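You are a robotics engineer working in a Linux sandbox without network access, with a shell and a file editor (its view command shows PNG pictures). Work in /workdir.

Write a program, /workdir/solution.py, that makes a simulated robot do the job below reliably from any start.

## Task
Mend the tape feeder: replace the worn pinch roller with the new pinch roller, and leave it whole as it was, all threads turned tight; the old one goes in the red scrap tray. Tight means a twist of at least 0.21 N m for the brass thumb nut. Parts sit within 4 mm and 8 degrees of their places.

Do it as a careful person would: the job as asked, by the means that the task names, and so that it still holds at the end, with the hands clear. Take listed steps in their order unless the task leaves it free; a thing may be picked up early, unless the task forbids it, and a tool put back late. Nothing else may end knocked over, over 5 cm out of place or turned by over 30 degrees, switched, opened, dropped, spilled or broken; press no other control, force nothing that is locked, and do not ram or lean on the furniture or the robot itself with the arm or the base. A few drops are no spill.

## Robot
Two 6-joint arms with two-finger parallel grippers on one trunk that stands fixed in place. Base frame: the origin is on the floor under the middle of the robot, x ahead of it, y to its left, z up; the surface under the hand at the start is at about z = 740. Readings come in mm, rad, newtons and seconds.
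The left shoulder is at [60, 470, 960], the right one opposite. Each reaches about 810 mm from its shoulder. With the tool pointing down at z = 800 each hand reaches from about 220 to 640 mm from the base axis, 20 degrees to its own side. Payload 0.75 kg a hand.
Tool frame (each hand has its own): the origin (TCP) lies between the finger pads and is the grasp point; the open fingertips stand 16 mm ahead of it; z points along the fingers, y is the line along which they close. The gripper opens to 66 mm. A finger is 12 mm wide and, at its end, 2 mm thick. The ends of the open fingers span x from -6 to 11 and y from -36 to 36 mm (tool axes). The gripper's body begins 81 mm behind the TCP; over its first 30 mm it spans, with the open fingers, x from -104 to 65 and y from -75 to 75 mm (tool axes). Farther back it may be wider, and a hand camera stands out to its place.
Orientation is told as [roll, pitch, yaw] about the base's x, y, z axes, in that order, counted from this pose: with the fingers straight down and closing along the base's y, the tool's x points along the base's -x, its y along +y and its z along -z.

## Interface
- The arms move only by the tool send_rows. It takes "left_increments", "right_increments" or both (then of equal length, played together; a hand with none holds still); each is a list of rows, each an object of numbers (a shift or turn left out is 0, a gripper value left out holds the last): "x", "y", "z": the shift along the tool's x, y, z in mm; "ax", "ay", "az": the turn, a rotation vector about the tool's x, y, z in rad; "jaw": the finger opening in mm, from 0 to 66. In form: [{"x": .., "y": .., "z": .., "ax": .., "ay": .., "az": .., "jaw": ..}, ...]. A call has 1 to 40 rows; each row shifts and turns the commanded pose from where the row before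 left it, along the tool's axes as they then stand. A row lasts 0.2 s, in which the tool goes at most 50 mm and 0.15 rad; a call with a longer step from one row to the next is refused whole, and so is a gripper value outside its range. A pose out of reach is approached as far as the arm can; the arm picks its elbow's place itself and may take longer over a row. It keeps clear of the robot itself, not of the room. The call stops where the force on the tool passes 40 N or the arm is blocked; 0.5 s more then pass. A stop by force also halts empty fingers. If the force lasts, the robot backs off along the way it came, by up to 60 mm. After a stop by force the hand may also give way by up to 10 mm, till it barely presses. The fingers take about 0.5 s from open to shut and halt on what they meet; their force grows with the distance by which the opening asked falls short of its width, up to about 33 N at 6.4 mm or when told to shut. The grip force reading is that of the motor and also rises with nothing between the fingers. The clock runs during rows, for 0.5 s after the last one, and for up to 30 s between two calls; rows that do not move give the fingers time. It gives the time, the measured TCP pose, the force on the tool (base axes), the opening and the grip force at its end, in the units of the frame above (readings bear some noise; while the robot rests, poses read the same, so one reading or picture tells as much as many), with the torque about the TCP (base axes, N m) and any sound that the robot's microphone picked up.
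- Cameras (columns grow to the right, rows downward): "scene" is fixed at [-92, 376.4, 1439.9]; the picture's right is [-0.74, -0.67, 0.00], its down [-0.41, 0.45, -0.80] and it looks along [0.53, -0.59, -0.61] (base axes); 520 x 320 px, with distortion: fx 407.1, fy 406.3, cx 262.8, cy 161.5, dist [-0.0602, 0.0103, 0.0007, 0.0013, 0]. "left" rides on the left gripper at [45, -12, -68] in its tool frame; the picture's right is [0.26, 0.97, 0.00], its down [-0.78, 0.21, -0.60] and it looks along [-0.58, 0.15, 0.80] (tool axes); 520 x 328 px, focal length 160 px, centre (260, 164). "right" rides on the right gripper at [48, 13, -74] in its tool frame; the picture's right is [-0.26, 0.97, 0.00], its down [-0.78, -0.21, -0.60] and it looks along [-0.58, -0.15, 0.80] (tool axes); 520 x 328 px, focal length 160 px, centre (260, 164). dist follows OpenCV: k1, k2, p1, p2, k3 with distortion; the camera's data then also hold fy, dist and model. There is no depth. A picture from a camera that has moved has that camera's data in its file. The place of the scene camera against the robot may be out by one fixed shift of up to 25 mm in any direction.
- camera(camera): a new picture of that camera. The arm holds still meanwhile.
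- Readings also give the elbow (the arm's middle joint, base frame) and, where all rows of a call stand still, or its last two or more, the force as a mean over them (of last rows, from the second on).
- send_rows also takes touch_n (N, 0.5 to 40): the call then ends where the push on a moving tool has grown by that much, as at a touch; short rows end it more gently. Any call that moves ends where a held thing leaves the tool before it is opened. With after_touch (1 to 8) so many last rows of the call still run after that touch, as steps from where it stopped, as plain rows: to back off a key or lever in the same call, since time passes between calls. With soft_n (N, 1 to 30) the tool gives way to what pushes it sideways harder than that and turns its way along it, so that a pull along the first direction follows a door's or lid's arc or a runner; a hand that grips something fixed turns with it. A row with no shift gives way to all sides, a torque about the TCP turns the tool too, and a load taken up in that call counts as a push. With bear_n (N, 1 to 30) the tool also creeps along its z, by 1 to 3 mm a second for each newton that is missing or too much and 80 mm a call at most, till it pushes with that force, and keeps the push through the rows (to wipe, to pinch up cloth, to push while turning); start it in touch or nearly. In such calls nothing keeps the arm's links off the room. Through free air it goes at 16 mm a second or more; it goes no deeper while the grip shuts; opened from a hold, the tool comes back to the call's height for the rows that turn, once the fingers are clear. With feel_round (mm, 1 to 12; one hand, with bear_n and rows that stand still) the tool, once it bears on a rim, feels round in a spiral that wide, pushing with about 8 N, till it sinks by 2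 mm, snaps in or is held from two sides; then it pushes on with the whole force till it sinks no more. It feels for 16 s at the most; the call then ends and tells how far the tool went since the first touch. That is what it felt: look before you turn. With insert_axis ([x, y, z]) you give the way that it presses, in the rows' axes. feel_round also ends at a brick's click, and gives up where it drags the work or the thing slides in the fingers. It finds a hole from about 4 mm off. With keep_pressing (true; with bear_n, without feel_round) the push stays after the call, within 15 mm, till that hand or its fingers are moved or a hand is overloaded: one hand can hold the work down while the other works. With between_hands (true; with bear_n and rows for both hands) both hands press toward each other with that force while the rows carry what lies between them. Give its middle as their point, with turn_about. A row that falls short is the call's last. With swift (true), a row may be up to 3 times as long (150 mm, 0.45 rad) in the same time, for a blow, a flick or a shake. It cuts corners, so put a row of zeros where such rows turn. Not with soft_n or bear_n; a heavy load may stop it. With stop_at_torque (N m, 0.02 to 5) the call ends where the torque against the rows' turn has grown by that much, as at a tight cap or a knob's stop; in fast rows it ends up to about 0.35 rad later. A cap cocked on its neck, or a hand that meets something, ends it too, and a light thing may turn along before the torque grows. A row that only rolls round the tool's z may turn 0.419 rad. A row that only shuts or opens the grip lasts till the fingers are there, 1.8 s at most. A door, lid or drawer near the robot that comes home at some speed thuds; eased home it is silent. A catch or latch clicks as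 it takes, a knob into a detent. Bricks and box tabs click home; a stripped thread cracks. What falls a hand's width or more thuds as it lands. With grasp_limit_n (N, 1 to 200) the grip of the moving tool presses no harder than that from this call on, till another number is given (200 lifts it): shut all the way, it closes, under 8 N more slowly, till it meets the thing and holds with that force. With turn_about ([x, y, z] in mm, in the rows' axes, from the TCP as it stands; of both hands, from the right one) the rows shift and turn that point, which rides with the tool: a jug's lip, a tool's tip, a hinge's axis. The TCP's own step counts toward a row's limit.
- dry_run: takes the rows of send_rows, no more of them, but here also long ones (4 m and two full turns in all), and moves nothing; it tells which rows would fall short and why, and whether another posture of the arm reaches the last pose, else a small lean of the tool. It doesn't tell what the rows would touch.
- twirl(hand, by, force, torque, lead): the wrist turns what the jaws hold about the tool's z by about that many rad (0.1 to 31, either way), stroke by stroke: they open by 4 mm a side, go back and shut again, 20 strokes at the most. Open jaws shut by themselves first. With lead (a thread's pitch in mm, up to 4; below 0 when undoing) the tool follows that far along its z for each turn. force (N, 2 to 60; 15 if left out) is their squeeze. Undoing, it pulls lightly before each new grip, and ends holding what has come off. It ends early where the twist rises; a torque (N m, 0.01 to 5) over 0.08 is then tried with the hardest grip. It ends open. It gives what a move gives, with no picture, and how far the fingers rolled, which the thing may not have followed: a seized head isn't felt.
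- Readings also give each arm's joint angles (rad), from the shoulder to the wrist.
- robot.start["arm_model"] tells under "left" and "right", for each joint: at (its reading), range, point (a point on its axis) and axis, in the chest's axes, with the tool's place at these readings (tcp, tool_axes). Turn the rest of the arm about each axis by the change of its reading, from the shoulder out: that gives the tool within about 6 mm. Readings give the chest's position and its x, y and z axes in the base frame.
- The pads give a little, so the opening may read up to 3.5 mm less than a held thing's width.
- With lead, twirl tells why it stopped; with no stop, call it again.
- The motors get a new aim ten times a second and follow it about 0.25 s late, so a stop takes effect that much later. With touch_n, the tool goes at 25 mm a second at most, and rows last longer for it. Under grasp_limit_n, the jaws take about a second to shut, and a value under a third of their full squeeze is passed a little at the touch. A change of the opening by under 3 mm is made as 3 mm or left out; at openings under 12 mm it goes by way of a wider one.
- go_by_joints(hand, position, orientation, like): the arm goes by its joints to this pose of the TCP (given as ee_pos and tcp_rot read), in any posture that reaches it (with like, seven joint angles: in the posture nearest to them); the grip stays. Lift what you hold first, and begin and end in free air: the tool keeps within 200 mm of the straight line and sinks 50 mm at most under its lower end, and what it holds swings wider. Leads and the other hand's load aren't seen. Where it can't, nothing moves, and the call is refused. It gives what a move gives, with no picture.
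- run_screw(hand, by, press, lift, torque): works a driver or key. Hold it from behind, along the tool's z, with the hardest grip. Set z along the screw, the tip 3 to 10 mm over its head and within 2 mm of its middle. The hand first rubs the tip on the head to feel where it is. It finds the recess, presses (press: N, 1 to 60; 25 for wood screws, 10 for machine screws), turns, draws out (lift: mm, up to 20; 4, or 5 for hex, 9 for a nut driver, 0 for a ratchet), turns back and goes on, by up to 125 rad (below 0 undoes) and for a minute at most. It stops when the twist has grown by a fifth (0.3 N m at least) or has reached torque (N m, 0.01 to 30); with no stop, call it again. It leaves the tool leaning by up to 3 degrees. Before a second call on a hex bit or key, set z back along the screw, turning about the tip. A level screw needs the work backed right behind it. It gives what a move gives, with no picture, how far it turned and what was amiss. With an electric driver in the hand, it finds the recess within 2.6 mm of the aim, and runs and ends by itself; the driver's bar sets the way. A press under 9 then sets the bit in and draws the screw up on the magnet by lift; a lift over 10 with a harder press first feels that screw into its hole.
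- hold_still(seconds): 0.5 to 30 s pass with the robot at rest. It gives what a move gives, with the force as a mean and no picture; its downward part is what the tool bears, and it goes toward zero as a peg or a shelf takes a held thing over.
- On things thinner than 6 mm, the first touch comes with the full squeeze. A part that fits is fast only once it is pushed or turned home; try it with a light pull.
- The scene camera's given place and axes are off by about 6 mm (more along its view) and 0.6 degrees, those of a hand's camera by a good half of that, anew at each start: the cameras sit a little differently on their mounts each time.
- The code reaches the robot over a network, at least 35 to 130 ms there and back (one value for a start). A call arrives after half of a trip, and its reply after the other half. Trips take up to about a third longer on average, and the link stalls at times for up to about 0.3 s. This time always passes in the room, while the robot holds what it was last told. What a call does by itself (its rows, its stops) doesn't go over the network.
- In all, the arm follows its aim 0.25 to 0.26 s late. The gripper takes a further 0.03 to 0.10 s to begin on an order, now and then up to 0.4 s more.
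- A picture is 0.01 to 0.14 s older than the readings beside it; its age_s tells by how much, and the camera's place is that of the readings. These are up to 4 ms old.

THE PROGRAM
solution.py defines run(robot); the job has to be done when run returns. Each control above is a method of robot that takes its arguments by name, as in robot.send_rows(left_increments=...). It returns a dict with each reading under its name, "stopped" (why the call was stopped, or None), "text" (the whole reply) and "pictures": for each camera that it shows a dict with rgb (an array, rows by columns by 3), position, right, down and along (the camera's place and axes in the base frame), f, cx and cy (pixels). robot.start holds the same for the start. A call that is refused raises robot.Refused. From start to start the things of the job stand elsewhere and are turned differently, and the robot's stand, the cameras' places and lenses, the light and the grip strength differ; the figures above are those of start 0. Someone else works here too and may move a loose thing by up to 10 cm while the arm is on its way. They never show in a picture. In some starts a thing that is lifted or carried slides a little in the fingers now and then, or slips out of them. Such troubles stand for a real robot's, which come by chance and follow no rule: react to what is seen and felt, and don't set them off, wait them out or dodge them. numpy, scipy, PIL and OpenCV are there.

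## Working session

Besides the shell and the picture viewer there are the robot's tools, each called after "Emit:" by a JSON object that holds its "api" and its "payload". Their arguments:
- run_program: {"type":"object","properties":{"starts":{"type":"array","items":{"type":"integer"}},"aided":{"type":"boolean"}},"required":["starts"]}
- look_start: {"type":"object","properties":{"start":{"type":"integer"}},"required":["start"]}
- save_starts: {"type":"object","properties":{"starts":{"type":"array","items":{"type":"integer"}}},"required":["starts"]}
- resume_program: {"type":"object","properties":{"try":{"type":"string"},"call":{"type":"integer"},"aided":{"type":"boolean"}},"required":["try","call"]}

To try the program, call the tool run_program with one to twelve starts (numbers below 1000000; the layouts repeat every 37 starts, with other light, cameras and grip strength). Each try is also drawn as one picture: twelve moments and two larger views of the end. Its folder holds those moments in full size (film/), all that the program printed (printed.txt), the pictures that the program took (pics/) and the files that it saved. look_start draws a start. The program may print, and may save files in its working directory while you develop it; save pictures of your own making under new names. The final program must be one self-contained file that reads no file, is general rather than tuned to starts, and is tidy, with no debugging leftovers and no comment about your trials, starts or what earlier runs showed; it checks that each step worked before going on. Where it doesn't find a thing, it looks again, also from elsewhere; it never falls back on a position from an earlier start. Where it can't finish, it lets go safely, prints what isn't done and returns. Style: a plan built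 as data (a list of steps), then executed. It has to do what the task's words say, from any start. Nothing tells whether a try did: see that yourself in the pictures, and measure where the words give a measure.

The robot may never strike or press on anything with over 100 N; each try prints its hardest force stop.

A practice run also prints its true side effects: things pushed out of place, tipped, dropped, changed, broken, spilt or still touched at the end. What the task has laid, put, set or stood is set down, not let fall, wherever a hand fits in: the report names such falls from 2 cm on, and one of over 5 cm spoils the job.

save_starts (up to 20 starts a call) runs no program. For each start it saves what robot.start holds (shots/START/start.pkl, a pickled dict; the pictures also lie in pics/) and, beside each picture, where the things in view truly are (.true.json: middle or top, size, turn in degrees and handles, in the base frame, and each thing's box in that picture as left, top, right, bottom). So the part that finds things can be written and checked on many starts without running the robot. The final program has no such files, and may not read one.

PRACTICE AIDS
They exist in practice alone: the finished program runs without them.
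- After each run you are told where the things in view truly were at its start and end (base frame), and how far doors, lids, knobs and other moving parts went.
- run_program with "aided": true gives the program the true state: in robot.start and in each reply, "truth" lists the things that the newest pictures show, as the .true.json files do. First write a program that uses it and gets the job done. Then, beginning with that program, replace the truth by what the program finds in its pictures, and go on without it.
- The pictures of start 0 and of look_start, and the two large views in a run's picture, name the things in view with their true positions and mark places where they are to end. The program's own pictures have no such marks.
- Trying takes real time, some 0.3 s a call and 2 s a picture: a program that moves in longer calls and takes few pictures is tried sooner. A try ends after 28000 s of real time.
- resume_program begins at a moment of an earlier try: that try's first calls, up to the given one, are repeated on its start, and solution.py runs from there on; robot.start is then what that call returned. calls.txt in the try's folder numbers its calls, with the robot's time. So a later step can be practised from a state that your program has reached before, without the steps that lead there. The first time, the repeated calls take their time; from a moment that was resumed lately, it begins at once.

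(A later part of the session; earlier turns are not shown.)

Emit:
{"api": "run_program", "payload": {"starts": [35,1016,4,5,6,7,8,9,10,11,1013,1058], "aided": true}}

```text
start 35: the program ran to its end; ended at 1010 s after 821 calls; force stops 0; side effects: none; picture: runs/032_start35/film.png
truly, at the start (base frame, mm): tape feeder frame middle [412.0, -125.0, 794.0], turned -23.0 degrees; drive roller middle [412.0, -125.0, 772.0], turned -23.0 degrees; new pinch roller middle [570.0, 314.0, 758.0], turned 118.0 degrees; pressure bridge middle [412.0, -125.0, 826.0], turned -23.0 degrees; brass thumb nut middle [347.0, -98.0, 843.0], turned -23.0 degrees; brass thumb nut middle [476.0, -153.0, 843.0], turned -23.0 degrees; worn pinch roller middle [412.0, -125.0, 806.0], turned -23.0 degrees; red scrap tray top [515.0, -320.0, 744.0], turned -90.0 degrees; red scrap tray middle [515.0, -320.0, 760.0], turned -90.0 degrees; roller rest middle [525.0, 200.0, 755.0], turned -90.0 degrees; square sign block middle [355.0, -570.0, 755.0], turned -104.0 degrees; aluminium spacer middle [430.0, -570.0, 751.0], turned -85.0 degrees; cotton word block middle [510.0, -565.0, 755.0], turned -84.0 degrees; leaflet middle [726.0, 21.0, 873.0], turned -88.0 degrees; size letter block middle [355.0, -650.0, 755.0], turned -10.0 degrees
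truly, at the end (base frame, mm): tape feeder frame middle [412.0, -125.0, 794.0], turned -23.0 degrees; drive roller middle [412.0, -125.0, 772.0], turned -23.0 degrees; new pinch roller middle [412.0, -124.0, 806.0], turned 157.0 degrees; pressure bridge middle [412.0, -125.0, 826.0], turned -23.0 degrees; brass thumb nut middle [347.0, -97.0, 843.0], turned -157.0 degrees; brass thumb nut middle [476.0, -152.0, 843.0], turned -123.0 degrees; worn pinch roller middle [521.0, -322.0, 762.0], turned 90.0 degrees; red scrap tray top [517.0, -319.0, 744.0], turned -90.0 degrees; square sign block middle [355.0, -570.0, 755.0], turned -104.0 degrees; aluminium spacer middle [430.0, -570.0, 751.0], turned -85.0 degrees; size letter block middle [355.0, -650.0, 755.0], turned -10.0 degrees; red scrap tray middle [517.0, -319.0, 760.0], turned -90.0 degrees; thumb nut middle [430.0, -650.0, 745.0], turned 0.0 degrees; wash tub block middle [505.0, -650.0, 755.0], turned -82.0 degrees; roller rest middle [525.0, 200.0, 755.0], turned -90.0 degrees
The feeder is mended.

start 1016: the program ran to its end; ended at 1019 s after 692 calls; force stops 1, the hardest at 40 N; side effects: none; picture: runs/032_start1016/film.png
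truly, at the start (base frame, mm): tape feeder frame middle [335.0, 118.0, 794.0], turned -76.0 degrees; drive roller middle [335.0, 118.0, 772.0], turned -76.0 degrees; new pinch roller middle [487.0, 81.0, 758.0], turned 11.0 degrees; pressure bridge middle [335.0, 118.0, 826.0], turned -76.0 degrees; brass thumb nut middle [318.0, 186.0, 843.0], turned -76.0 degrees; brass thumb nut middle [352.0, 51.0, 843.0], turned -76.0 degrees; worn pinch roller middle [335.0, 118.0, 806.0], turned -76.0 degrees; red scrap tray top [432.0, -106.0, 744.0], turned 147.0 degrees; red scrap tray middle [432.0, -106.0, 760.0], turned 147.0 degrees; roller rest middle [525.0, 300.0, 755.0], turned -90.0 degrees
truly, at the end (base frame, mm): tape feeder frame middle [334.0, 118.0, 794.0], turned -76.0 degrees; drive roller middle [334.0, 118.0, 772.0], turned -76.0 degrees; new pinch roller middle [334.0, 116.0, 806.0], turned -76.0 degrees; pressure bridge middle [335.0, 117.0, 826.0], turned -76.0 degrees; brass thumb nut middle [317.0, 186.0, 843.0], turned 135.0 degrees; brass thumb nut middle [351.0, 50.0, 843.0], turned -92.0 degrees; worn pinch roller middle [443.0, -107.0, 762.0], turned -34.0 degrees; red scrap tray top [436.0, -104.0, 744.0], turned 147.0 degrees; square sign block middle [355.0, -470.0, 755.0], turned -104.0 degrees; size letter block middle [355.0, -550.0, 755.0], turned -10.0 degrees; aluminium spacer middle [430.0, -470.0, 751.0], turned -85.0 degrees; thumb nut middle [430.0, -550.0, 745.0], turned 0.0 degrees; cotton word block middle [510.0, -465.0, 755.0], turned -84.0 degrees; wash tub block middle [505.0, -550.0, 755.0], turned -82.0 degrees; roller rest middle [525.0, 300.0, 755.0], turned -90.0 degrees
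Trying to put the worn roller in the scrap tray: the force on the tool passed its limit at 40 N (the readings are from after the stop).
The feeder is mended.

start 4: the program ran to its end; ended at 1566 s after 997 calls; force stops 0; side effects: none; picture: runs/032_start4/film.png
truly, at the start (base frame, mm): tape feeder frame middle [450.0, 92.0, 794.0], turned -84.0 degrees; drive roller middle [450.0, 92.0, 772.0], turned -84.0 degrees; new pinch roller middle [593.0, -70.0, 758.0], turned 172.0 degrees; pressure bridge middle [450.0, 92.0, 826.0], turned -84.0 degrees; brass thumb nut middle [443.0, 162.0, 843.0], turned -84.0 degrees; brass thumb nut middle [457.0, 22.0, 843.0], turned -84.0 degrees; worn pinch roller middle [450.0, 92.0, 806.0], turned -84.0 degrees; red scrap tray top [519.0, -216.0, 744.0], turned -158.0 degrees; red scrap tray middle [519.0, -216.0, 760.0], turned -158.0 degrees; roller rest middle [575.0, 150.0, 755.0], turned -90.0 degrees
truly, at the end (base frame, mm): tape feeder frame middle [451.0, 90.0, 794.0], turned -83.0 degrees; new pinch roller middle [451.0, 90.0, 806.0], turned -83.0 degrees; pressure bridge middle [451.0, 90.0, 826.0], turned -83.0 degrees; brass thumb nut middle [459.0, 20.0, 843.0], turned 169.0 degrees; worn pinch roller middle [520.0, -224.0, 762.0], turned -158.0 degrees; red scrap tray top [521.0, -215.0, 744.0], turned -158.0 degrees; square sign block middle [405.0, -620.0, 755.0], turned -104.0 degrees; aluminium spacer middle [480.0, -620.0, 751.0], turned -85.0 degrees; size letter block middle [405.0, -700.0, 755.0], turned -10.0 degrees; red scrap tray middle [521.0, -215.0, 760.0], turned -158.0 degrees; cotton word block middle [560.0, -615.0, 755.0], turned -84.0 degrees
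Trying to put the worn roller in the scrap tray: the worn pinch roller is not where it was.
Trying to put the worn roller in the scrap tray: the worn pinch roller is not in the tray.
Trying to screw the second thumb nut tight: the thumb nut is nowhere to be seen.
The feeder is mended.

start 5: the program ran to its end; ended at 917 s after 652 calls; force stops 0; side effects: none; picture: runs/032_start5/film.png
truly, at the start (base frame, mm): tape feeder frame middle [393.0, 125.0, 794.0], turned -82.0 degrees; drive roller middle [393.0, 125.0, 772.0], turned -82.0 degrees; new pinch roller middle [538.0, 368.0, 758.0], turned 112.0 degrees; pressure bridge middle [393.0, 125.0, 826.0], turned -82.0 degrees; brass thumb nut middle [383.0, 195.0, 843.0], turned -82.0 degrees; brass thumb nut middle [402.0, 56.0, 843.0], turned -82.0 degrees; worn pinch roller middle [393.0, 125.0, 806.0], turned -82.0 degrees; red scrap tray top [515.0, -220.0, 744.0], turned -90.0 degrees; roller rest middle [421.0, 318.0, 755.0], turned -52.0 degrees; red scrap tray middle [515.0, -220.0, 760.0], turned -90.0 degrees
truly, at the end (base frame, mm): tape feeder frame middle [392.0, 125.0, 794.0], turned -82.0 degrees; drive roller middle [392.0, 125.0, 772.0], turned -82.0 degrees; new pinch roller middle [392.0, 125.0, 806.0], turned 98.0 degrees; pressure bridge middle [392.0, 125.0, 826.0], turned -82.0 degrees; brass thumb nut middle [383.0, 195.0, 843.0], turned 166.0 degrees; brass thumb nut middle [402.0, 56.0, 843.0], turned -154.0 degrees; worn pinch roller middle [512.0, -223.0, 762.0], turned 91.0 degrees; red scrap tray top [517.0, -219.0, 744.0], turned -90.0 degrees; square sign block middle [355.0, -470.0, 755.0], turned -104.0 degrees; size letter block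 middle [355.0, -550.0, 755.0], turned -10.0 degrees; aluminium spacer middle [430.0, -470.0, 751.0], turned -85.0 degrees; roller rest middle [421.0, 318.0, 755.0], turned -52.0 degrees; thumb nut middle [430.0, -550.0, 745.0], turned 0.0 degrees; cotton word block middle [510.0, -465.0, 755.0], turned -84.0 degrees; wash tub block middle [505.0, -550.0, 755.0], turned -82.0 degrees; red scrap tray middle [517.0, -219.0, 760.0], turned -90.0 degrees
The feeder is mended.

start 6: the program ran to its end; ended at 1094 s after 772 calls; force stops 0; side effects: none; picture: runs/032_start6/film.png
truly, at the start (base frame, mm): tape feeder frame middle [356.0, 189.0, 794.0], turned -62.0 degrees; drive roller middle [356.0, 189.0, 772.0], turned -62.0 degrees; new pinch roller middle [509.0, 179.0, 758.0], turned 110.0 degrees; pressure bridge middle [356.0, 189.0, 826.0], turned -62.0 degrees; brass thumb nut middle [323.0, 251.0, 843.0], turned -62.0 degrees; brass thumb nut middle [389.0, 127.0, 843.0], turned -62.0 degrees; worn pinch roller middle [356.0, 189.0, 806.0], turned -62.0 degrees; red scrap tray top [515.0, -120.0, 744.0], turned -90.0 degrees; roller rest middle [525.0, 400.0, 755.0], turned -90.0 degrees; red scrap tray middle [515.0, -120.0, 760.0], turned -90.0 degrees
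truly, at the end (base frame, mm): tape feeder frame middle [357.0, 189.0, 794.0], turned -62.0 degrees; drive roller middle [358.0, 189.0, 772.0], turned -62.0 degrees; new pinch roller middle [357.0, 190.0, 806.0], turned -62.0 degrees; pressure bridge middle [357.0, 189.0, 826.0], turned -62.0 degrees; brass thumb nut middle [324.0, 251.0, 843.0], turned -126.0 degrees; brass thumb nut middle [390.0, 128.0, 843.0], turned -125.0 degrees; worn pinch roller middle [513.0, -122.0, 762.0], turned -90.0 degrees; red scrap tray top [518.0, -118.0, 744.0], turned -90.0 degrees; size letter block middle [355.0, -450.0, 755.0], turned -10.0 degrees; square sign block middle [355.0, -370.0, 755.0], turned -104.0 degrees; aluminium spacer middle [430.0, -370.0, 751.0], turned -85.0 degrees; thumb nut middle [430.0, -450.0, 745.0], turned 0.0 degrees; wash tub block middle [505.0, -450.0, 755.0], turned -82.0 degrees; cotton word block middle [510.0, -365.0, 755.0], turned -84.0 degrees; roller rest middle [525.0, 400.0, 755.0], turned -90.0 degrees; type holder middle [435.0, -640.0, 757.0], turned -90.0 degrees
Trying to take off the pressure bridge: the held thing left the tool.
Trying to lay the new roller in the feeder: the new pinch roller is not where it was.
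Trying to screw the second thumb nut tight: the held thing left the tool.
The feeder is mended.

start 7: the program ran to its end; ended at 927 s after 677 calls; force stops 0; side effects: none; picture: runs/032_start7/film.png
truly, at the start (base frame, mm): tape feeder frame middle [429.0, -84.0, 794.0], turned -77.0 degrees; drive roller middle [429.0, -84.0, 772.0], turned -77.0 degrees; new pinch roller middle [271.0, 128.0, 758.0], turned -152.0 degrees; pressure bridge middle [429.0, -84.0, 826.0], turned -77.0 degrees; brass thumb nut middle [414.0, -16.0, 843.0], turned -77.0 degrees; brass thumb nut middle [444.0, -153.0, 843.0], turned -77.0 degrees; worn pinch roller middle [429.0, -84.0, 806.0], turned -77.0 degrees; red scrap tray top [465.0, -370.0, 744.0], turned -90.0 degrees; roller rest middle [475.0, 150.0, 755.0], turned -90.0 degrees; red scrap tray middle [465.0, -370.0, 760.0], turned -90.0 degrees
truly, at the end (base frame, mm): tape feeder frame middle [429.0, -84.0, 794.0], turned -77.0 degrees; drive roller middle [429.0, -84.0, 772.0], turned -77.0 degrees; new pinch roller middle [429.0, -85.0, 806.0], turned -77.0 degrees; pressure bridge middle [429.0, -84.0, 826.0], turned -78.0 degrees; brass thumb nut middle [414.0, -16.0, 843.0], turned 159.0 degrees; brass thumb nut middle [444.0, -152.0, 843.0], turned -40.0 degrees; worn pinch roller middle [471.0, -373.0, 762.0], turned -90.0 degrees; red scrap tray top [468.0, -369.0, 744.0], turned -90.0 degrees; red scrap tray middle [468.0, -369.0, 760.0], turned -90.0 degrees; square sign block middle [305.0, -620.0, 755.0], turned -104.0 degrees; aluminium spacer middle [380.0, -620.0, 751.0], turned -85.0 degrees; cotton word block middle [460.0, -615.0, 755.0], turned -84.0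 degrees; size letter block middle [305.0, -700.0, 755.0], turned -10.0 degrees; thumb nut middle [380.0, -700.0, 745.0], turned 0.0 degrees; wash tub block middle [455.0, -700.0, 755.0], turned -82.0 degrees
Trying to screw the first thumb nut tight: the thumb nut is not where it was.
The feeder is mended.

start 8: the program ran to its end; ended at 1410 s after 1019 calls; force stops 0; side effects: none; picture: runs/032_start8/film.png
truly, at the start (base frame, mm): tape feeder frame middle [441.0, 50.0, 794.0], turned -49.0 degrees; drive roller middle [441.0, 50.0, 772.0], turned -49.0 degrees; new pinch roller middle [327.0, 341.0, 758.0], turned -128.0 degrees; pressure bridge middle [441.0, 50.0, 826.0], turned -49.0 degrees; brass thumb nut middle [395.0, 102.0, 843.0], turned -49.0 degrees; brass thumb nut middle [487.0, -3.0, 843.0], turned -49.0 degrees; worn pinch roller middle [441.0, 50.0, 806.0], turned -49.0 degrees; red scrap tray top [465.0, -170.0, 744.0], turned -90.0 degrees; red scrap tray middle [465.0, -170.0, 760.0], turned -90.0 degrees; roller rest middle [475.0, 350.0, 755.0], turned -90.0 degrees; leaflet middle [687.0, -4.0, 873.0], turned -92.0 degrees; square sign block middle [305.0, -420.0, 755.0], turned -104.0 degrees; aluminium spacer middle [380.0, -420.0, 751.0], turned -85.0 degrees; cotton word block middle [460.0, -415.0, 755.0], turned -84.0 degrees
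truly, at the end (base frame, mm): tape feeder frame middle [442.0, 49.0, 794.0], turned -49.0 degrees; drive roller middle [442.0, 49.0, 772.0], turned -49.0 degrees; new pinch roller middle [442.0, 49.0, 806.0], turned 131.0 degrees; pressure bridge middle [442.0, 49.0, 826.0], turned -49.0 degrees; brass thumb nut middle [396.0, 102.0, 843.0], turned -104.0 degrees; brass thumb nut middle [488.0, -3.0, 843.0], turned 69.0 degrees; worn pinch roller middle [463.0, -173.0, 762.0], turned -90.0 degrees; red scrap tray top [466.0, -169.0, 744.0], turned -90.0 degrees; square sign block middle [305.0, -420.0, 755.0], turned -104.0 degrees; size letter block middle [305.0, -500.0, 755.0], turned -10.0 degrees; aluminium spacer middle [380.0, -420.0, 751.0], turned -85.0 degrees; thumb nut middle [380.0, -500.0, 745.0], turned 0.0 degrees; cotton word block middle [460.0, -415.0, 755.0], turned -84.0 degrees; wash tub block middle [455.0, -500.0, 755.0], turned -82.0 degrees; roller rest middle [475.0, 350.0, 755.0], turned -90.0 degrees; type holder middle [385.0, -690.0, 757.0], turned -90.0 degrees
The feeder is mended.

start 9: the program ran to its end; ended at 964 s after 679 calls; force stops 0; side effects: none; picture: runs/032_start9/film.png
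truly, at the start (base frame, mm): tape feeder frame middle [411.0, -35.0, 794.0], turned -73.0 degrees; drive roller middle [411.0, -35.0, 772.0], turned -73.0 degrees; new pinch roller middle [333.0, 152.0, 758.0], turned -108.0 degrees; pressure bridge middle [411.0, -35.0, 826.0], turned -73.0 degrees; brass thumb nut middle [390.0, 32.0, 843.0], turned -73.0 degrees; brass thumb nut middle [432.0, -102.0, 843.0], turned -73.0 degrees; worn pinch roller middle [411.0, -35.0, 806.0], turned -73.0 degrees; red scrap tray top [465.0, -270.0, 744.0], turned -90.0 degrees; red scrap tray middle [465.0, -270.0, 760.0], turned -90.0 degrees; leaflet middle [670.0, -100.0, 873.0], turned -88.0 degrees; cotton word block middle [460.0, -515.0, 755.0], turned -84.0 degrees; aluminium spacer middle [380.0, -520.0, 751.0], turned -85.0 degrees; square sign block middle [305.0, -520.0, 755.0], turned -104.0 degrees; roller rest middle [475.0, 250.0, 755.0], turned -90.0 degrees; wash tub block middle [455.0, -600.0, 755.0], turned -82.0 degrees; thumb nut middle [380.0, -600.0, 745.0], turned 0.0 degrees
truly, at the end (base frame, mm): tape feeder frame middle [411.0, -35.0, 794.0], turned -72.0 degrees; drive roller middle [411.0, -36.0, 772.0], turned -72.0 degrees; new pinch roller middle [411.0, -34.0, 806.0], turned -72.0 degrees; pressure bridge middle [411.0, -35.0, 826.0], turned -72.0 degrees; brass thumb nut middle [389.0, 32.0, 843.0], turned 159.0 degrees; brass thumb nut middle [432.0, -102.0, 843.0], turned -59.0 degrees; worn pinch roller middle [461.0, -274.0, 762.0], turned -90.0 degrees; red scrap tray top [466.0, -270.0, 744.0], turned -90.0 degrees; square sign block middle [305.0, -520.0, 755.0], turned -104.0 degrees; aluminium spacer middle [380.0, -520.0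, 751.0], turned -85.0 degrees; size letter block middle [305.0, -600.0, 755.0], turned -10.0 degrees; cotton word block middle [460.0, -515.0, 755.0], turned -84.0 degrees; thumb nut middle [380.0, -600.0, 745.0], turned 0.0 degrees; red scrap tray middle [466.0, -270.0, 760.0], turned -90.0 degrees; wash tub block middle [455.0, -600.0, 755.0], turned -82.0 degrees; roller rest middle [475.0, 250.0, 755.0], turned -90.0 degrees
The feeder is mended.

start 10: the program ran to its end; ended at 1509 s after 1075 calls; force stops 0; side effects: none; picture: runs/032_start10/film.png
truly, at the start (base frame, mm): tape feeder frame middle [459.0, -77.0, 794.0], turned -140.0 degrees; drive roller middle [459.0, -77.0, 772.0], turned -140.0 degrees; new pinch roller middle [368.0, 112.0, 758.0], turned -160.0 degrees; pressure bridge middle [459.0, -77.0, 826.0], turned -140.0 degrees; brass thumb nut middle [513.0, -32.0, 843.0], turned -140.0 degrees; brass thumb nut middle [405.0, -121.0, 843.0], turned -140.0 degrees; worn pinch roller middle [459.0, -77.0, 806.0], turned -140.0 degrees; red scrap tray top [565.0, -370.0, 744.0], turned -90.0 degrees; roller rest middle [575.0, 150.0, 755.0], turned -90.0 degrees; red scrap tray middle [565.0, -370.0, 760.0], turned -90.0 degrees; leaflet middle [733.0, -14.0, 873.0], turned -93.0 degrees
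truly, at the end (base frame, mm): tape feeder frame middle [461.0, -76.0, 794.0], turned -142.0 degrees; drive roller middle [461.0, -76.0, 772.0], turned -142.0 degrees; new pinch roller middle [461.0, -76.0, 806.0], turned -142.0 degrees; pressure bridge middle [461.0, -76.0, 826.0], turned -142.0 degrees; brass thumb nut middle [516.0, -33.0, 843.0], turned -77.0 degrees; brass thumb nut middle [406.0, -119.0, 843.0], turned -171.0 degrees; worn pinch roller middle [562.0, -373.0, 762.0], turned -90.0 degrees; red scrap tray top [567.0, -370.0, 744.0], turned -90.0 degrees; square sign block middle [405.0, -620.0, 755.0], turned -104.0 degrees; aluminium spacer middle [480.0, -620.0, 751.0], turned -85.0 degrees; red scrap tray middle [567.0, -370.0, 760.0], turned -90.0 degrees; size letter block middle [405.0, -700.0, 755.0], turned -10.0 degrees; cotton word block middle [560.0, -615.0, 755.0], turned -84.0 degrees
The feeder is mended.

start 11: the program ran to its end; ended at 1001 s after 692 calls; force stops 0; side effects: none; picture: runs/032_start11/film.png
truly, at the start (base frame, mm): tape feeder frame middle [353.0, -165.0, 794.0], turned -92.0 degrees; drive roller middle [353.0, -165.0, 772.0], turned -92.0 degrees; new pinch roller middle [336.0, 184.0, 758.0], turned -26.0 degrees; pressure bridge middle [353.0, -165.0, 826.0], turned -92.0 degrees; brass thumb nut middle [355.0, -95.0, 843.0], turned -92.0 degrees; brass thumb nut middle [351.0, -235.0, 843.0], turned -92.0 degrees; worn pinch roller middle [353.0, -165.0, 806.0], turned -92.0 degrees; red scrap tray top [465.0, -370.0, 744.0], turned -90.0 degrees; roller rest middle [475.0, 150.0, 755.0], turned -90.0 degrees; leaflet middle [702.0, 19.0, 873.0], turned -82.0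 degrees; red scrap tray middle [465.0, -370.0, 760.0], turned -90.0 degrees
truly, at the end (base frame, mm): tape feeder frame middle [353.0, -165.0, 794.0], turned -92.0 degrees; drive roller middle [353.0, -165.0, 772.0], turned -92.0 degrees; new pinch roller middle [352.0, -165.0, 806.0], turned 88.0 degrees; pressure bridge middle [353.0, -164.0, 826.0], turned -92.0 degrees; brass thumb nut middle [355.0, -95.0, 843.0], turned -105.0 degrees; brass thumb nut middle [351.0, -235.0, 843.0], turned -94.0 degrees; worn pinch roller middle [462.0, -372.0, 762.0], turned -90.0 degrees; red scrap tray top [466.0, -370.0, 744.0], turned -90.0 degrees; red scrap tray middle [466.0, -370.0, 760.0], turned -90.0 degrees; square sign block middle [305.0, -620.0, 755.0], turned -104.0 degrees; aluminium spacer middle [380.0, -620.0, 751.0], turned -85.0 degrees; cotton word block middle [460.0, -615.0, 755.0], turned -84.0 degrees; size letter block middle [305.0, -700.0, 755.0], turned -10.0 degrees; thumb nut middle [380.0, -700.0, 745.0], turned 0.0 degrees; wash tub block middle [455.0, -700.0, 755.0], turned -82.0 degrees
Trying to lay the new roller in the feeder: the new pinch roller is not where it was.
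The feeder is mended.

start 1013: the program ran to its end; ended at 5246 s after 5032 calls; force stops 0; side effects: none; picture: runs/032_start1013/film.png
truly, at the start (base frame, mm): tape feeder frame middle [395.0, -91.0, 794.0], turned -110.0 degrees; drive roller middle [395.0, -91.0, 772.0], turned -110.0 degrees; new pinch roller middle [563.0, 210.0, 758.0], turned 179.0 degrees; pressure bridge middle [395.0, -91.0, 826.0], turned -110.0 degrees; brass thumb nut middle [420.0, -25.0, 843.0], turned -110.0 degrees; brass thumb nut middle [371.0, -156.0, 843.0], turned -110.0 degrees; worn pinch roller middle [395.0, -91.0, 806.0], turned -110.0 degrees; red scrap tray top [411.0, -279.0, 744.0], turned 178.0 degrees; red scrap tray middle [411.0, -279.0, 760.0], turned 178.0 degrees; roller rest middle [565.0, 95.0, 755.0], turned -93.0 degrees; leaflet middle [682.0, -204.0, 873.0], turned -87.0 degrees
truly, at the end (base frame, mm): tape feeder frame middle [394.0, -90.0, 794.0], turned -111.0 degrees; drive roller middle [394.0, -90.0, 772.0], turned -111.0 degrees; new pinch roller middle [395.0, -90.0, 806.0], turned 69.0 degrees; pressure bridge middle [395.0, -89.0, 826.0], turned -112.0 degrees; brass thumb nut middle [447.0, -465.0, 746.0], turned -171.0 degrees; brass thumb nut middle [369.0, -155.0, 843.0], turned 95.0 degrees; worn pinch roller middle [406.0, -285.0, 762.0], turned 178.0 degrees; red scrap tray top [412.0, -278.0, 744.0], turned 178.0 degrees; red scrap tray middle [412.0, -278.0, 760.0], turned 178.0 degrees; square sign block middle [355.0, -670.0, 755.0], turned -104.0 degrees; aluminium spacer middle [430.0, -670.0, 751.0], turned -85.0 degrees; cotton word block middle [510.0, -665.0, 755.0], turned -84.0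 degrees
Trying to screw the first thumb nut tight: the held thing left the tool.
Trying to screw the first thumb nut tight: the held thing left the tool.
Trying to screw the first thumb nut tight: a thumb nut does not get tight.
Trying to screw the first thumb nut tight: a thumb nut does not get tight.
Trying to screw the first thumb nut tight: a thumb nut does not get tight.
Trying to screw the first thumb nut tight: a thumb nut does not get tight.
Trying to screw the first thumb nut tight: a thumb nut does not get tight.
Trying to screw the first thumb nut tight: a thumb nut does not get tight.
Trying to screw the first thumb nut tight: a thumb nut does not get tight.
Not done: from screw the first thumb nut tight

start 1058: the program ran to its end; ended at 1016 s after 705 calls; force stops 0; side effects: none; picture: runs/032_start1058/film.png
truly, at the start (base frame, mm): tape feeder frame middle [327.0, 61.0, 794.0], turned -99.0 degrees; drive roller middle [327.0, 61.0, 772.0], turned -99.0 degrees; new pinch roller middle [545.0, 59.0, 758.0], turned 57.0 degrees; pressure bridge middle [327.0, 61.0, 826.0], turned -99.0 degrees; brass thumb nut middle [338.0, 130.0, 843.0], turned -99.0 degrees; brass thumb nut middle [317.0, -8.0, 843.0], turned -99.0 degrees; worn pinch roller middle [327.0, 61.0, 806.0], turned -99.0 degrees; red scrap tray top [424.0, -181.0, 744.0], turned -147.0 degrees; red scrap tray middle [424.0, -181.0, 760.0], turned -147.0 degrees; roller rest middle [475.0, 200.0, 755.0], turned -90.0 degrees; leaflet middle [717.0, -51.0, 873.0], turned -89.0 degrees
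truly, at the end (base frame, mm): tape feeder frame middle [327.0, 61.0, 794.0], turned -98.0 degrees; new pinch roller middle [326.0, 60.0, 806.0], turned -98.0 degrees; pressure bridge middle [326.0, 60.0, 826.0], turned -98.0 degrees; brass thumb nut middle [337.0, 131.0, 843.0], turned 142.0 degrees; brass thumb nut middle [317.0, -8.0, 843.0], turned -138.0 degrees; worn pinch roller middle [418.0, -179.0, 762.0], turned 33.0 degrees; red scrap tray top [425.0, -180.0, 744.0], turned -147.0 degrees; square sign block middle [305.0, -570.0, 755.0], turned -104.0 degrees; aluminium spacer middle [380.0, -570.0, 751.0], turned -85.0 degrees; cotton word block middle [460.0, -565.0, 755.0], turned -84.0 degrees; size letter block middle [305.0, -650.0, 755.0], turned -10.0 degrees; thumb nut middle [380.0, -650.0, 745.0], turned 0.0 degrees; wash tub block middle [455.0, -650.0, 755.0], turned -82.0 degrees; red scrap tray middle [425.0, -180.0, 760.0], turned -147.0 degrees; roller rest middle [475.0, 200.0, 755.0], turned -90.0 degrees
Trying to screw the second thumb nut tight: the thumb nut is not where it was.
The feeder is mended.
```

```bash
cd /workdir; ls; wc -l src/*.py; cd dev; python3 sum.py 032
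```

```text
dev
pics
runs
shots
solution.py
src
src_016
src_027
start0
v
  158 src/a_geom.py
  162 src/b_shapes.py
  144 src/c_vision.py
  282 src/d_robot.py
  190 src/e_cell.py
  224 src/f_find.py
  134 src/g_ways.py
  362 src/h_steps.py
  208 src/i_plan.py
   24 src/x1.py
  112 src/z_dev.py
 2000 total
032_start4 OK tight 0.41/0.00 0.43/0.36 nudges mean 1.4 max 9 take z -2.0..2.2 back z -1.9..7.9 xy 2.1
    moved frame[3:288-289] 3mm 1°
    601 to put the worn roller in the scrap tray: the worn pinch roller is not where it was.
    729 to put the worn roller in the scrap tray: the worn pinch roller is not in the tray.
    1280 to screw the second thumb nut tight: the thumb nut is nowhere to be seen.
032_start5 OK tight 0.41/0.00 0.41/0.00 nudges mean 1.3 max 7 take z -2.6..0.5 back z -1.2..9.1 xy 1.9
032_start6 OK tight 0.48/0.00 0.41/0.00 nudges mean 1.2 max 3 take z -1.7..0.7 back z -1.6..7.9 xy 1.7
    moved 245 heard: thud | tray[5:337-338] 4mm 0°
    406 to take off the pressure bridge: the held thing left the tool.
    585 to lay the new roller in the feeder: the new pinch roller is not where it was.
    985 to screw the second thumb nut tight: the held thing left the tool.
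032_start7 OK tight 0.43/0.03 0.43/0.00 nudges mean 1.5 max 6 take z -1.9..2.3 back z -1.2..10.1 xy 2.3
    moved tray[5:285-286] 3mm 0°
    565 to screw the first thumb nut tight: the thumb nut is not where it was.
032_start8 OK tight 0.46/0.00 0.42/0.36 nudges mean 1.4 max 9 take z -4.4..2.9 back z -2.5..8.6 xy 2.6
032_start9 OK tight 0.44/0.00 0.47/0.00 nudges mean 1.7 max 8 take z -4.5..0.7 back z -1.0..7.9 xy 2.5
032_start10 OK tight 0.45/0.00 0.41/0.36 nudges mean 1.3 max 7 take z -2.6..2.8 back z -2.0..7.2 xy 1.8
032_start11 OK tight 0.47/0.00 0.46/0.00 nudges mean 1.2 max 4 take z -2.2..1.2 back z -1.3..8.3 xy 2.1
    455 to lay the new roller in the feeder: the new pinch roller is not where it was.
032_start35 OK tight 0.43/0.00 0.42/0.00 nudges mean 1.3 max 5 take z -2.9..1.4 back z -1.0..9.7 xy 1.6
032_start1013 FAIL tight  nudges mean 1.2 max 7 take z -1.6..1.2 back z -1.2..11.3 xy 4.0
    moved 398 heard: thud
    594 to screw the first thumb nut tight: the held thing left the tool.
    696 to screw the first thumb nut tight: the held thing left the tool.
    1477 to screw the first thumb nut tight: a thumb nut does not get tight.
    2206 to screw the first thumb nut tight: a thumb nut does not get tight.
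    2935 to screw the first thumb nut tight: a thumb nut does not get tight.
    3666 to screw the first thumb nut tight: a thumb nut does not get tight.
    4398 to screw the first thumb nut tight: a thumb nut does not get tight.
    5127 to screw the first thumb nut tight: a thumb nut does not get tight.
    5855 to screw the first thumb nut tight: a thumb nut does not get tight.
032_start1016 OK tight 0.41/0.00 0.40/0.00 nudges mean 1.4 max 5 take z -2.1..1.2 back z -1.5..8.8 xy 2.6
    moved tray[5:342-343] 4mm 0°
    430 to put the worn roller in the scrap tray: the force on the tool passed its limit at 40 N (the readings are from after the s
032_start1058 OK tight 0.46/0.00 0.44/0.00 nudges mean 1.6 max 5 take z -2.5..1.5 back z -1.1..7.7 xy 1.6
    770 to screw the second thumb nut tight: the thumb nut is not where it was.
```

```bash
cd /workdir; cat src/h_steps.py
```

```text
# ---------------------------------------------------------------- handling

def rest_pose(hand):
    return hand.tool_at(np.array([300, -420 * SIDE[hand.name], TABLE + 320]))


def make_way(cell, working=None):
    for hand in cell.hands.values():
        if hand is not working and norm(hand.miss(rest_pose(hand))[:3]) > 40:
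            hand.travel(rest_pose(hand))


def nearest_hand(cell, pose):
    return min(cell.hands.values(), key=lambda hand: norm(pose[:3, 3] - SHOULDER[hand.name]))


def check_seen(cell, *things):
    for thing in things:
        if cell.pose_of(thing) is None:
            raise Trouble(f"the {thing.name} is nowhere to be seen")


def watch_feeder(cell, view):
    cell.calibration.loosen_feeder(1.0, 0.01)
    if not cell.learn_feeder(view):
        raise Trouble("the feeder is not where it was")


def look_at(cell, hand, thing, spread, needed=0.45):
    """Looks at the thing again from where the hand is."""
    view = hand.look()
    if thing.fitted is not None:
        return watch_feeder(cell, view)
    seen, share = cell.fit_pose(cell.past_load(view), thing, thing.pose, [spread, spread, 1.5, 0.01, 0.01, spread / 50],
                                enough=needed + 0.25)
    if share < needed:
        thing.decoys.append(thing.pose[:2, 3])
        thing.lose(thing.pose[:3, 3])
        raise Trouble(f"the {thing.name} is not where it was")
    thing.pose = resting(seen)


def note_on_feeder(cell, part, seen):
    """Notes a part that is seen on the feeder as fitted if it lies in its place, and else as loose.

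    A nut's height is known best from counting its turns. Failing that, it is taken as lower than it looks.
    """
    ends = np.array([(-part.extent[0], 0, 0), (part.extent[0], 0, 0)])
    local = inv(cell.calibration.feeder() @ part.seat) @ seen
    off, height = carry(local, ends) - ends * np.sign(local[0, 0]), local[2, 3]
    centred, highest = norm(local[:2, 3]) < 4 and abs(off[:, 1]).max() < 4, part.thread + max(3.5, part.entry / 5)
    if not (centred and lean_of(local) < 0.15 and height < highest and off[:, 2].max() < highest + 2.5):
        part.pose, part.fitted = resting(seen), None
    elif part.fitted is None or abs(part.height() - height) > 2.5:
        part.pose, part.fitted = None, raised(part.seat, np.clip(height - 1.5, 0, part.thread))


def check_fitted(cell, hand, part):
    """Sees to it that the part lies in its place on the feeder."""
    view = hand.look()
    watch_feeder(cell, view)
    seen, share = cell.fit_pose(view, part, cell.pose_of(part), [1, 1, 2, 0.02, 0.02, 0.02], enough=0.65)
    if share < 0.4:
        part.lose(cell.pose_of(part)[:3, 3])
    else:
        note_on_feeder(cell, part, seen)
    if part.fitted is None:
        raise Trouble(f"the {part.name} is not in its place")


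def grips(hand, part):
    return abs(hand.reading("opening") - part.width) < 4


def check_hold(hand):
    if not grips(hand, hand.held):
        raise Trouble(f"the {hand.held.name} is not in the fingers")


def shut_on(hand, part):
    hand.jaw(0)
    if not grips(hand, part):
        raise Trouble(f"the fingers missed the {part.name}")


def lift_out(cell, hand, part):
    """Lifts the part that the fingers have shut on, and looks how it sits in them.

    If it is held back, or a loose part does not sit as it should, it is lowered again. Tells whether it is up.
    """
    start, pose, fitted = hand.pose(), part.pose, part.fitted
    rise = rise_from(part, cell.pose_of(part)) + 2
    grip = max((inv(start) @ cell.pose_of(part) @ S for S in part.turns), key=lambda G: G[1, 1])
    grip[1, 3] = 0
    hand.held, part.grip, part.pose, part.fitted = part, grip, None, None
    if hand.lift(rise, 10 if part.thread else 28):
        check_hold(hand)
        if cell.learn_grip(hand.look()) or fitted is not None:
            return True
    hand.held, part.grip, part.pose, part.fitted = None, None, pose, fitted
    hand.lower(start)
    return False


def close_in(cell, hand, part, T):
    """Comes down toward the grip T, looking at the part.

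    Gives the corrected grip, or None if the part has proved too hemmed in for it.
    """
    grasp, planned = inv(cell.pose_of(part)) @ T, grip_cost(cell, hand, part, cell.pose_of(part), T, 0)
    hand.travel(hand.within_reach(raised(T, 60)), jaw=part.opening)
    look_at(cell, hand, part, 5)
    hand.move(hand.within_reach(raised(cell.pose_of(part) @ grasp, 28)))
    look_at(cell, hand, part, 2)
    T = cell.pose_of(part) @ grasp
    return T if grip_cost(cell, hand, part, cell.pose_of(part), T, -2) < planned + 0.4 else None


def pick(cell, hand, part, T):
    part.failed_grips.append(T)
    hand.settle(raised(T, 5), flat=1.5, height=2)
    hand.settle(T, flat=1.2)
    shut_on(hand, part)
    part.failed_grips.clear()
    if not lift_out(cell, hand, part):
        raise Trouble(f"the {part.name} does not come up as it should")


def let_go(hand):
    part = hand.held
    hand.held = part.grip = None
    hand.jaw(part.opening)
    hand.withdraw()


def hover(cell, hand, goal):
    hand.travel(hand.within_reach(raised(goal @ inv(hand.held.grip), CLEAR - 10 - goal[2, 3])))
    check_hold(hand)


def set_down(cell, hand, goal):
    part = hand.held
    hand.move(hand.within_reach(raised(goal, 45) @ inv(part.grip)))
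    check_hold(hand)
    cell.learn_grip(hand.look())
    T = goal @ inv(part.grip)
    check_put(cell, hand, T)
    hand.move(hand.within_reach(raised(T, 20)), hand.within_reach(raised(T, 6)), step=12)
    hand.lower(raised(T, -8))
    part.pose = levelled(hand.pose() @ part.grip)
    let_go(hand)
    look_at(cell, hand, part, 3)


def put_on_table(cell, hand, goals=None):
    part = hand.held
    for _ in range(4):
        goal = plan_put(cell, hand, goals or table_goals(cell, part, [hand.name], keep_middle_free=True))
        hover(cell, hand, goal)
        if is_bare(cell, hand.look(), part, goal):
            return set_down(cell, hand, goal)
        goals = None
    raise Trouble(f"there is no bare place for the {part.name}")


def put_in_tray(cell, hand):
    part = hand.held
    hover(cell, hand, plan_put(cell, hand, tray_goals(cell, part)))
    look_at(cell, hand, cell.tray, 7, 0.37)
    set_down(cell, hand, plan_put(cell, hand, tray_goals(cell, part)))
    if not in_tray(cell, part):
        raise Trouble(f"the {part.name} is not in the tray")


def insert(cell, hand):
    """Lowers the held part into its place on the feeder; a nut, onto the start of its thread."""
    part = hand.held
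    seat = inv(cell.calibration.feeder()) @ plan_put(cell, hand, [(0, cell.calibration.feeder() @ part.seat)])
    slack = 0.5 if part.thread else 1.5

    def above(height):
        return cell.calibration.feeder() @ raised(seat, height) @ inv(part.grip)

    def look_again():
        check_hold(hand)
        view = hand.look()
        watch_feeder(cell, view)
        if not cell.learn_grip(view):
            raise Trouble(f"the {part.name} does not sit in the fingers as it should")
        check_put(cell, hand, above(0))

    hand.travel(hand.within_reach(above(part.entry + 35)))
    look_again()
    for ease in (0.7, 0.9, 1.2, 1.5):
        hand.settle(hand.within_reach(above(part.entry + 7)), flat=1.0, height=2)
        look_again()
        hand.settle(above(part.entry + 2.5), flat=0.35, height=1.2, tilt=0.008)
        hand.lower(above(part.thread - 3))
        if hand.miss(above(part.thread))[2] > slack:
            hand.feel_down()
        check_hold(hand)
        if hand.miss(above(part.thread))[2] < slack + ease:
            part.fitted = raised(part.seat, part.thread)
            let_go(hand)
            return check_fitted(cell, hand, part)
        hand.lift(max(4, -hand.miss(above(part.entry + 4))[2]), 28)
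    raise Trouble(f"the {part.name} does not go into its place")


def bring(cell, part, goals):
    """Picks the part up so that it can be put at one of the goals, and gives the hand that holds it.

    Where that takes a change of grip or hand, it is made on the table.
    """
    for _ in range(6):
        check_seen(cell, part)
        hand, T, leg = plan_way(cell, part, goals)
        make_way(cell, hand)
        T = close_in(cell, hand, part, T)
        if T is not None:
            pick(cell, hand, part, T)
            if leg is goals:
                return hand
            put_on_table(cell, hand, leg)
    raise Trouble(f"the {part.name} cannot be brought to its place")


# ----------------------------------------------------------------- threads

LEAD = 1.0
TWIST, LEAST_TWIST, TWIST_PER_RAD = 0.42, 0.33, 1.6


class Strokes:
    """Turns a nut by rolling the wrist or, where the tool has to lean far, by swinging it about the stud."""

    def __init__(self, cell, nut):
        self.cell, self.nut, self.hand = cell, nut, nearest_hand(cell, cell.pose_of(nut))
        self.offset, self.rise, self.wanted, top = 0.0, 0.0, TWIST, nut.entry + 3 - nut.height()
        for self.lean, spare in ((0, 15), (0.03, 15), (0.06, 3)):
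            if self.hand.reaches(raised(self.pose(0), top), spare):
                self.offset = -SIDE[self.hand.name] * self.hand.joints_for(self.pose(0))[5]
                self.sweep = 2.87
                return
        for spare, self.lean, self.sweep in itertools.product((10, 0), (0.36, 0.48, 0.6), (1.0, 0.9, 0.8, 0.7, 0.6)):
            ends = [raised(self.pose(roll), dz) for roll in (-self.sweep, self.sweep) for dz in (0, top)]
            if all(self.hand.reaches(T, spare) for T in ends):
                return
        raise Trouble("a thumb nut is out of reach")

    def most(self):
        """Twice as many strokes as the thread needs."""
        return int(2 * np.pi * self.nut.thread / LEAD / self.sweep)

    def pose(self, roll):
        """The tool's pose on the nut; a growing roll tightens."""
        middle = self.cell.pose_of(self.nut)[:3, 3]
        if self.lean < 0.1:
            return self.hand.tool_at(middle, -roll - self.offset, self.lean) @ shift(z=-self.nut.depth)
        return frame(middle, rz(bearing(middle - SHOULDER[self.hand.name]) - roll)) @ self.nut.grasp(-self.lean)

    def approach(self, roll):
        hand = self.hand
        make_way(self.cell, hand)
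        hand.travel(hand.within_reach(raised(self.pose(0), 50)), jaw=self.nut.opening)
        watch_feeder(self.cell, hand.look())
        hand.move(hand.within_reach(raised(self.pose(roll), 20)))
        check_fitted(self.cell, hand, self.nut)

    def take(self, roll):
        """Shuts the fingers on the nut and bears down on it lightly, which keeps it on its thread."""
        self.hand.settle(raised(self.pose(roll), 0.5 - self.nut.height() / 4))
        shut_on(self.hand, self.nut)
        self.hand.move(raised(self.hand.pose(), -2))
        self.rise = self.hand.miss(self.pose(roll))[2] - 1

    def swing(self, start, end, **options):
        if self.lean < 0.1:
            return self.hand.roll(end - start, **options)
        rolls = np.linspace(start, end, int(abs(end - start) / 0.13) + 2)[1:]
        self.hand.move(*[raised(self.pose(roll), self.rise) for roll in rolls], **options)

    def turn(self, start, end, **options):
        """Turns the nut, and gives the height to which that would take it on an endless thread."""
        height = self.nut.height() - LEAD * (end - start) / (2 * np.pi)
        self.nut.fitted = raised(self.nut.seat, np.clip(height, 0, self.nut.thread))
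        self.swing(start, end, **options)
        if not grips(self.hand, self.nut):
            raise Trouble("the fingers slipped off a thumb nut")
        return height

    def go_back(self, start, end):
        """Opens the fingers, takes them back round the nut well above the bridge, and looks at the nut."""
        self.hand.jaw(42)
        self.rise = max(0, 5 - self.nut.height())
        self.hand.settle(raised(self.pose(start), self.rise + 1), flat=2.5, height=3, tilt=0.04)
        if self.lean < 0.1:
            self.hand.nudge(self.hand.pose() @ frame(axes=rz(end - start)))
        else:
            self.swing(start, end, stop_at_torque=0.35)
        check_fitted(self.cell, self.hand, self.nut)

    def twist(self):
        """The torque with which the nut resists tightening."""
        return -self.hand.read_pose()[:3, 2] @ self.hand.reading("ft_torque") / np.cos(self.lean)

    def tighten(self, roll):
        """Turns on from this roll in short steps. Tells whether the twist was reached within the stroke.

        Where the fingers slip round a nut that is nearly that tight, the next stroke asks for a little less.
        """
        while roll < self.sweep:
            step = np.clip((self.wanted - self.twist()) / TWIST_PER_RAD, 0.025, 0.15)
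            self.turn(roll, roll + step)
            roll += step
            if self.twist() > self.wanted:
                self.hand.send([{"az": 0.0}] * 3)
                if self.twist() > self.wanted - 0.02:
                    return True
        if self.twist() > LEAST_TWIST - 0.05:
            self.wanted = max(LEAST_TWIST, self.wanted - 0.03)
        return False


def unscrew(cell, nut):
    """Undoes the nut and lifts it off its stud. Gives the hand that holds it."""
    strokes = Strokes(cell, nut)
    hand, sweep, spare = strokes.hand, strokes.sweep, 0.0
    strokes.approach(sweep)
    for _ in range(strokes.most()):
        strokes.take(sweep)
        spare += max(0, strokes.turn(sweep, -sweep) - nut.thread)
        if spare > 0.3 * LEAD:
            if lift_out(cell, hand, nut):
                return hand
            spare = -0.3 * LEAD
        strokes.go_back(-sweep, sweep)
    raise Trouble("a thumb nut does not come undone")


def screw_down(cell, nut):
    """Runs the nut down in long strokes, and tightens it in short steps by the twist that is felt."""
    strokes = Strokes(cell, nut)
    hand, sweep = strokes.hand, strokes.sweep
    strokes.approach(-sweep)
    for _ in range(strokes.most()):
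        strokes.take(-sweep)
        fast = np.clip((nut.height() / LEAD - 0.8) * 2 * np.pi, 0, 2 * sweep) - sweep
        if fast > -sweep:
            strokes.turn(-sweep, fast, stop_at_torque=0.35)
        if strokes.tighten(fast):
            hand.jaw(nut.opening)
            hand.withdraw()
            check_fitted(cell, hand, nut)
            if nut.height() > LEAD:
                raise Trouble("a thumb nut binds above its seat")
            nut.fitted = nut.seat
            return
        strokes.go_back(sweep, -sweep)
    raise Trouble("a thumb nut does not get tight")
```

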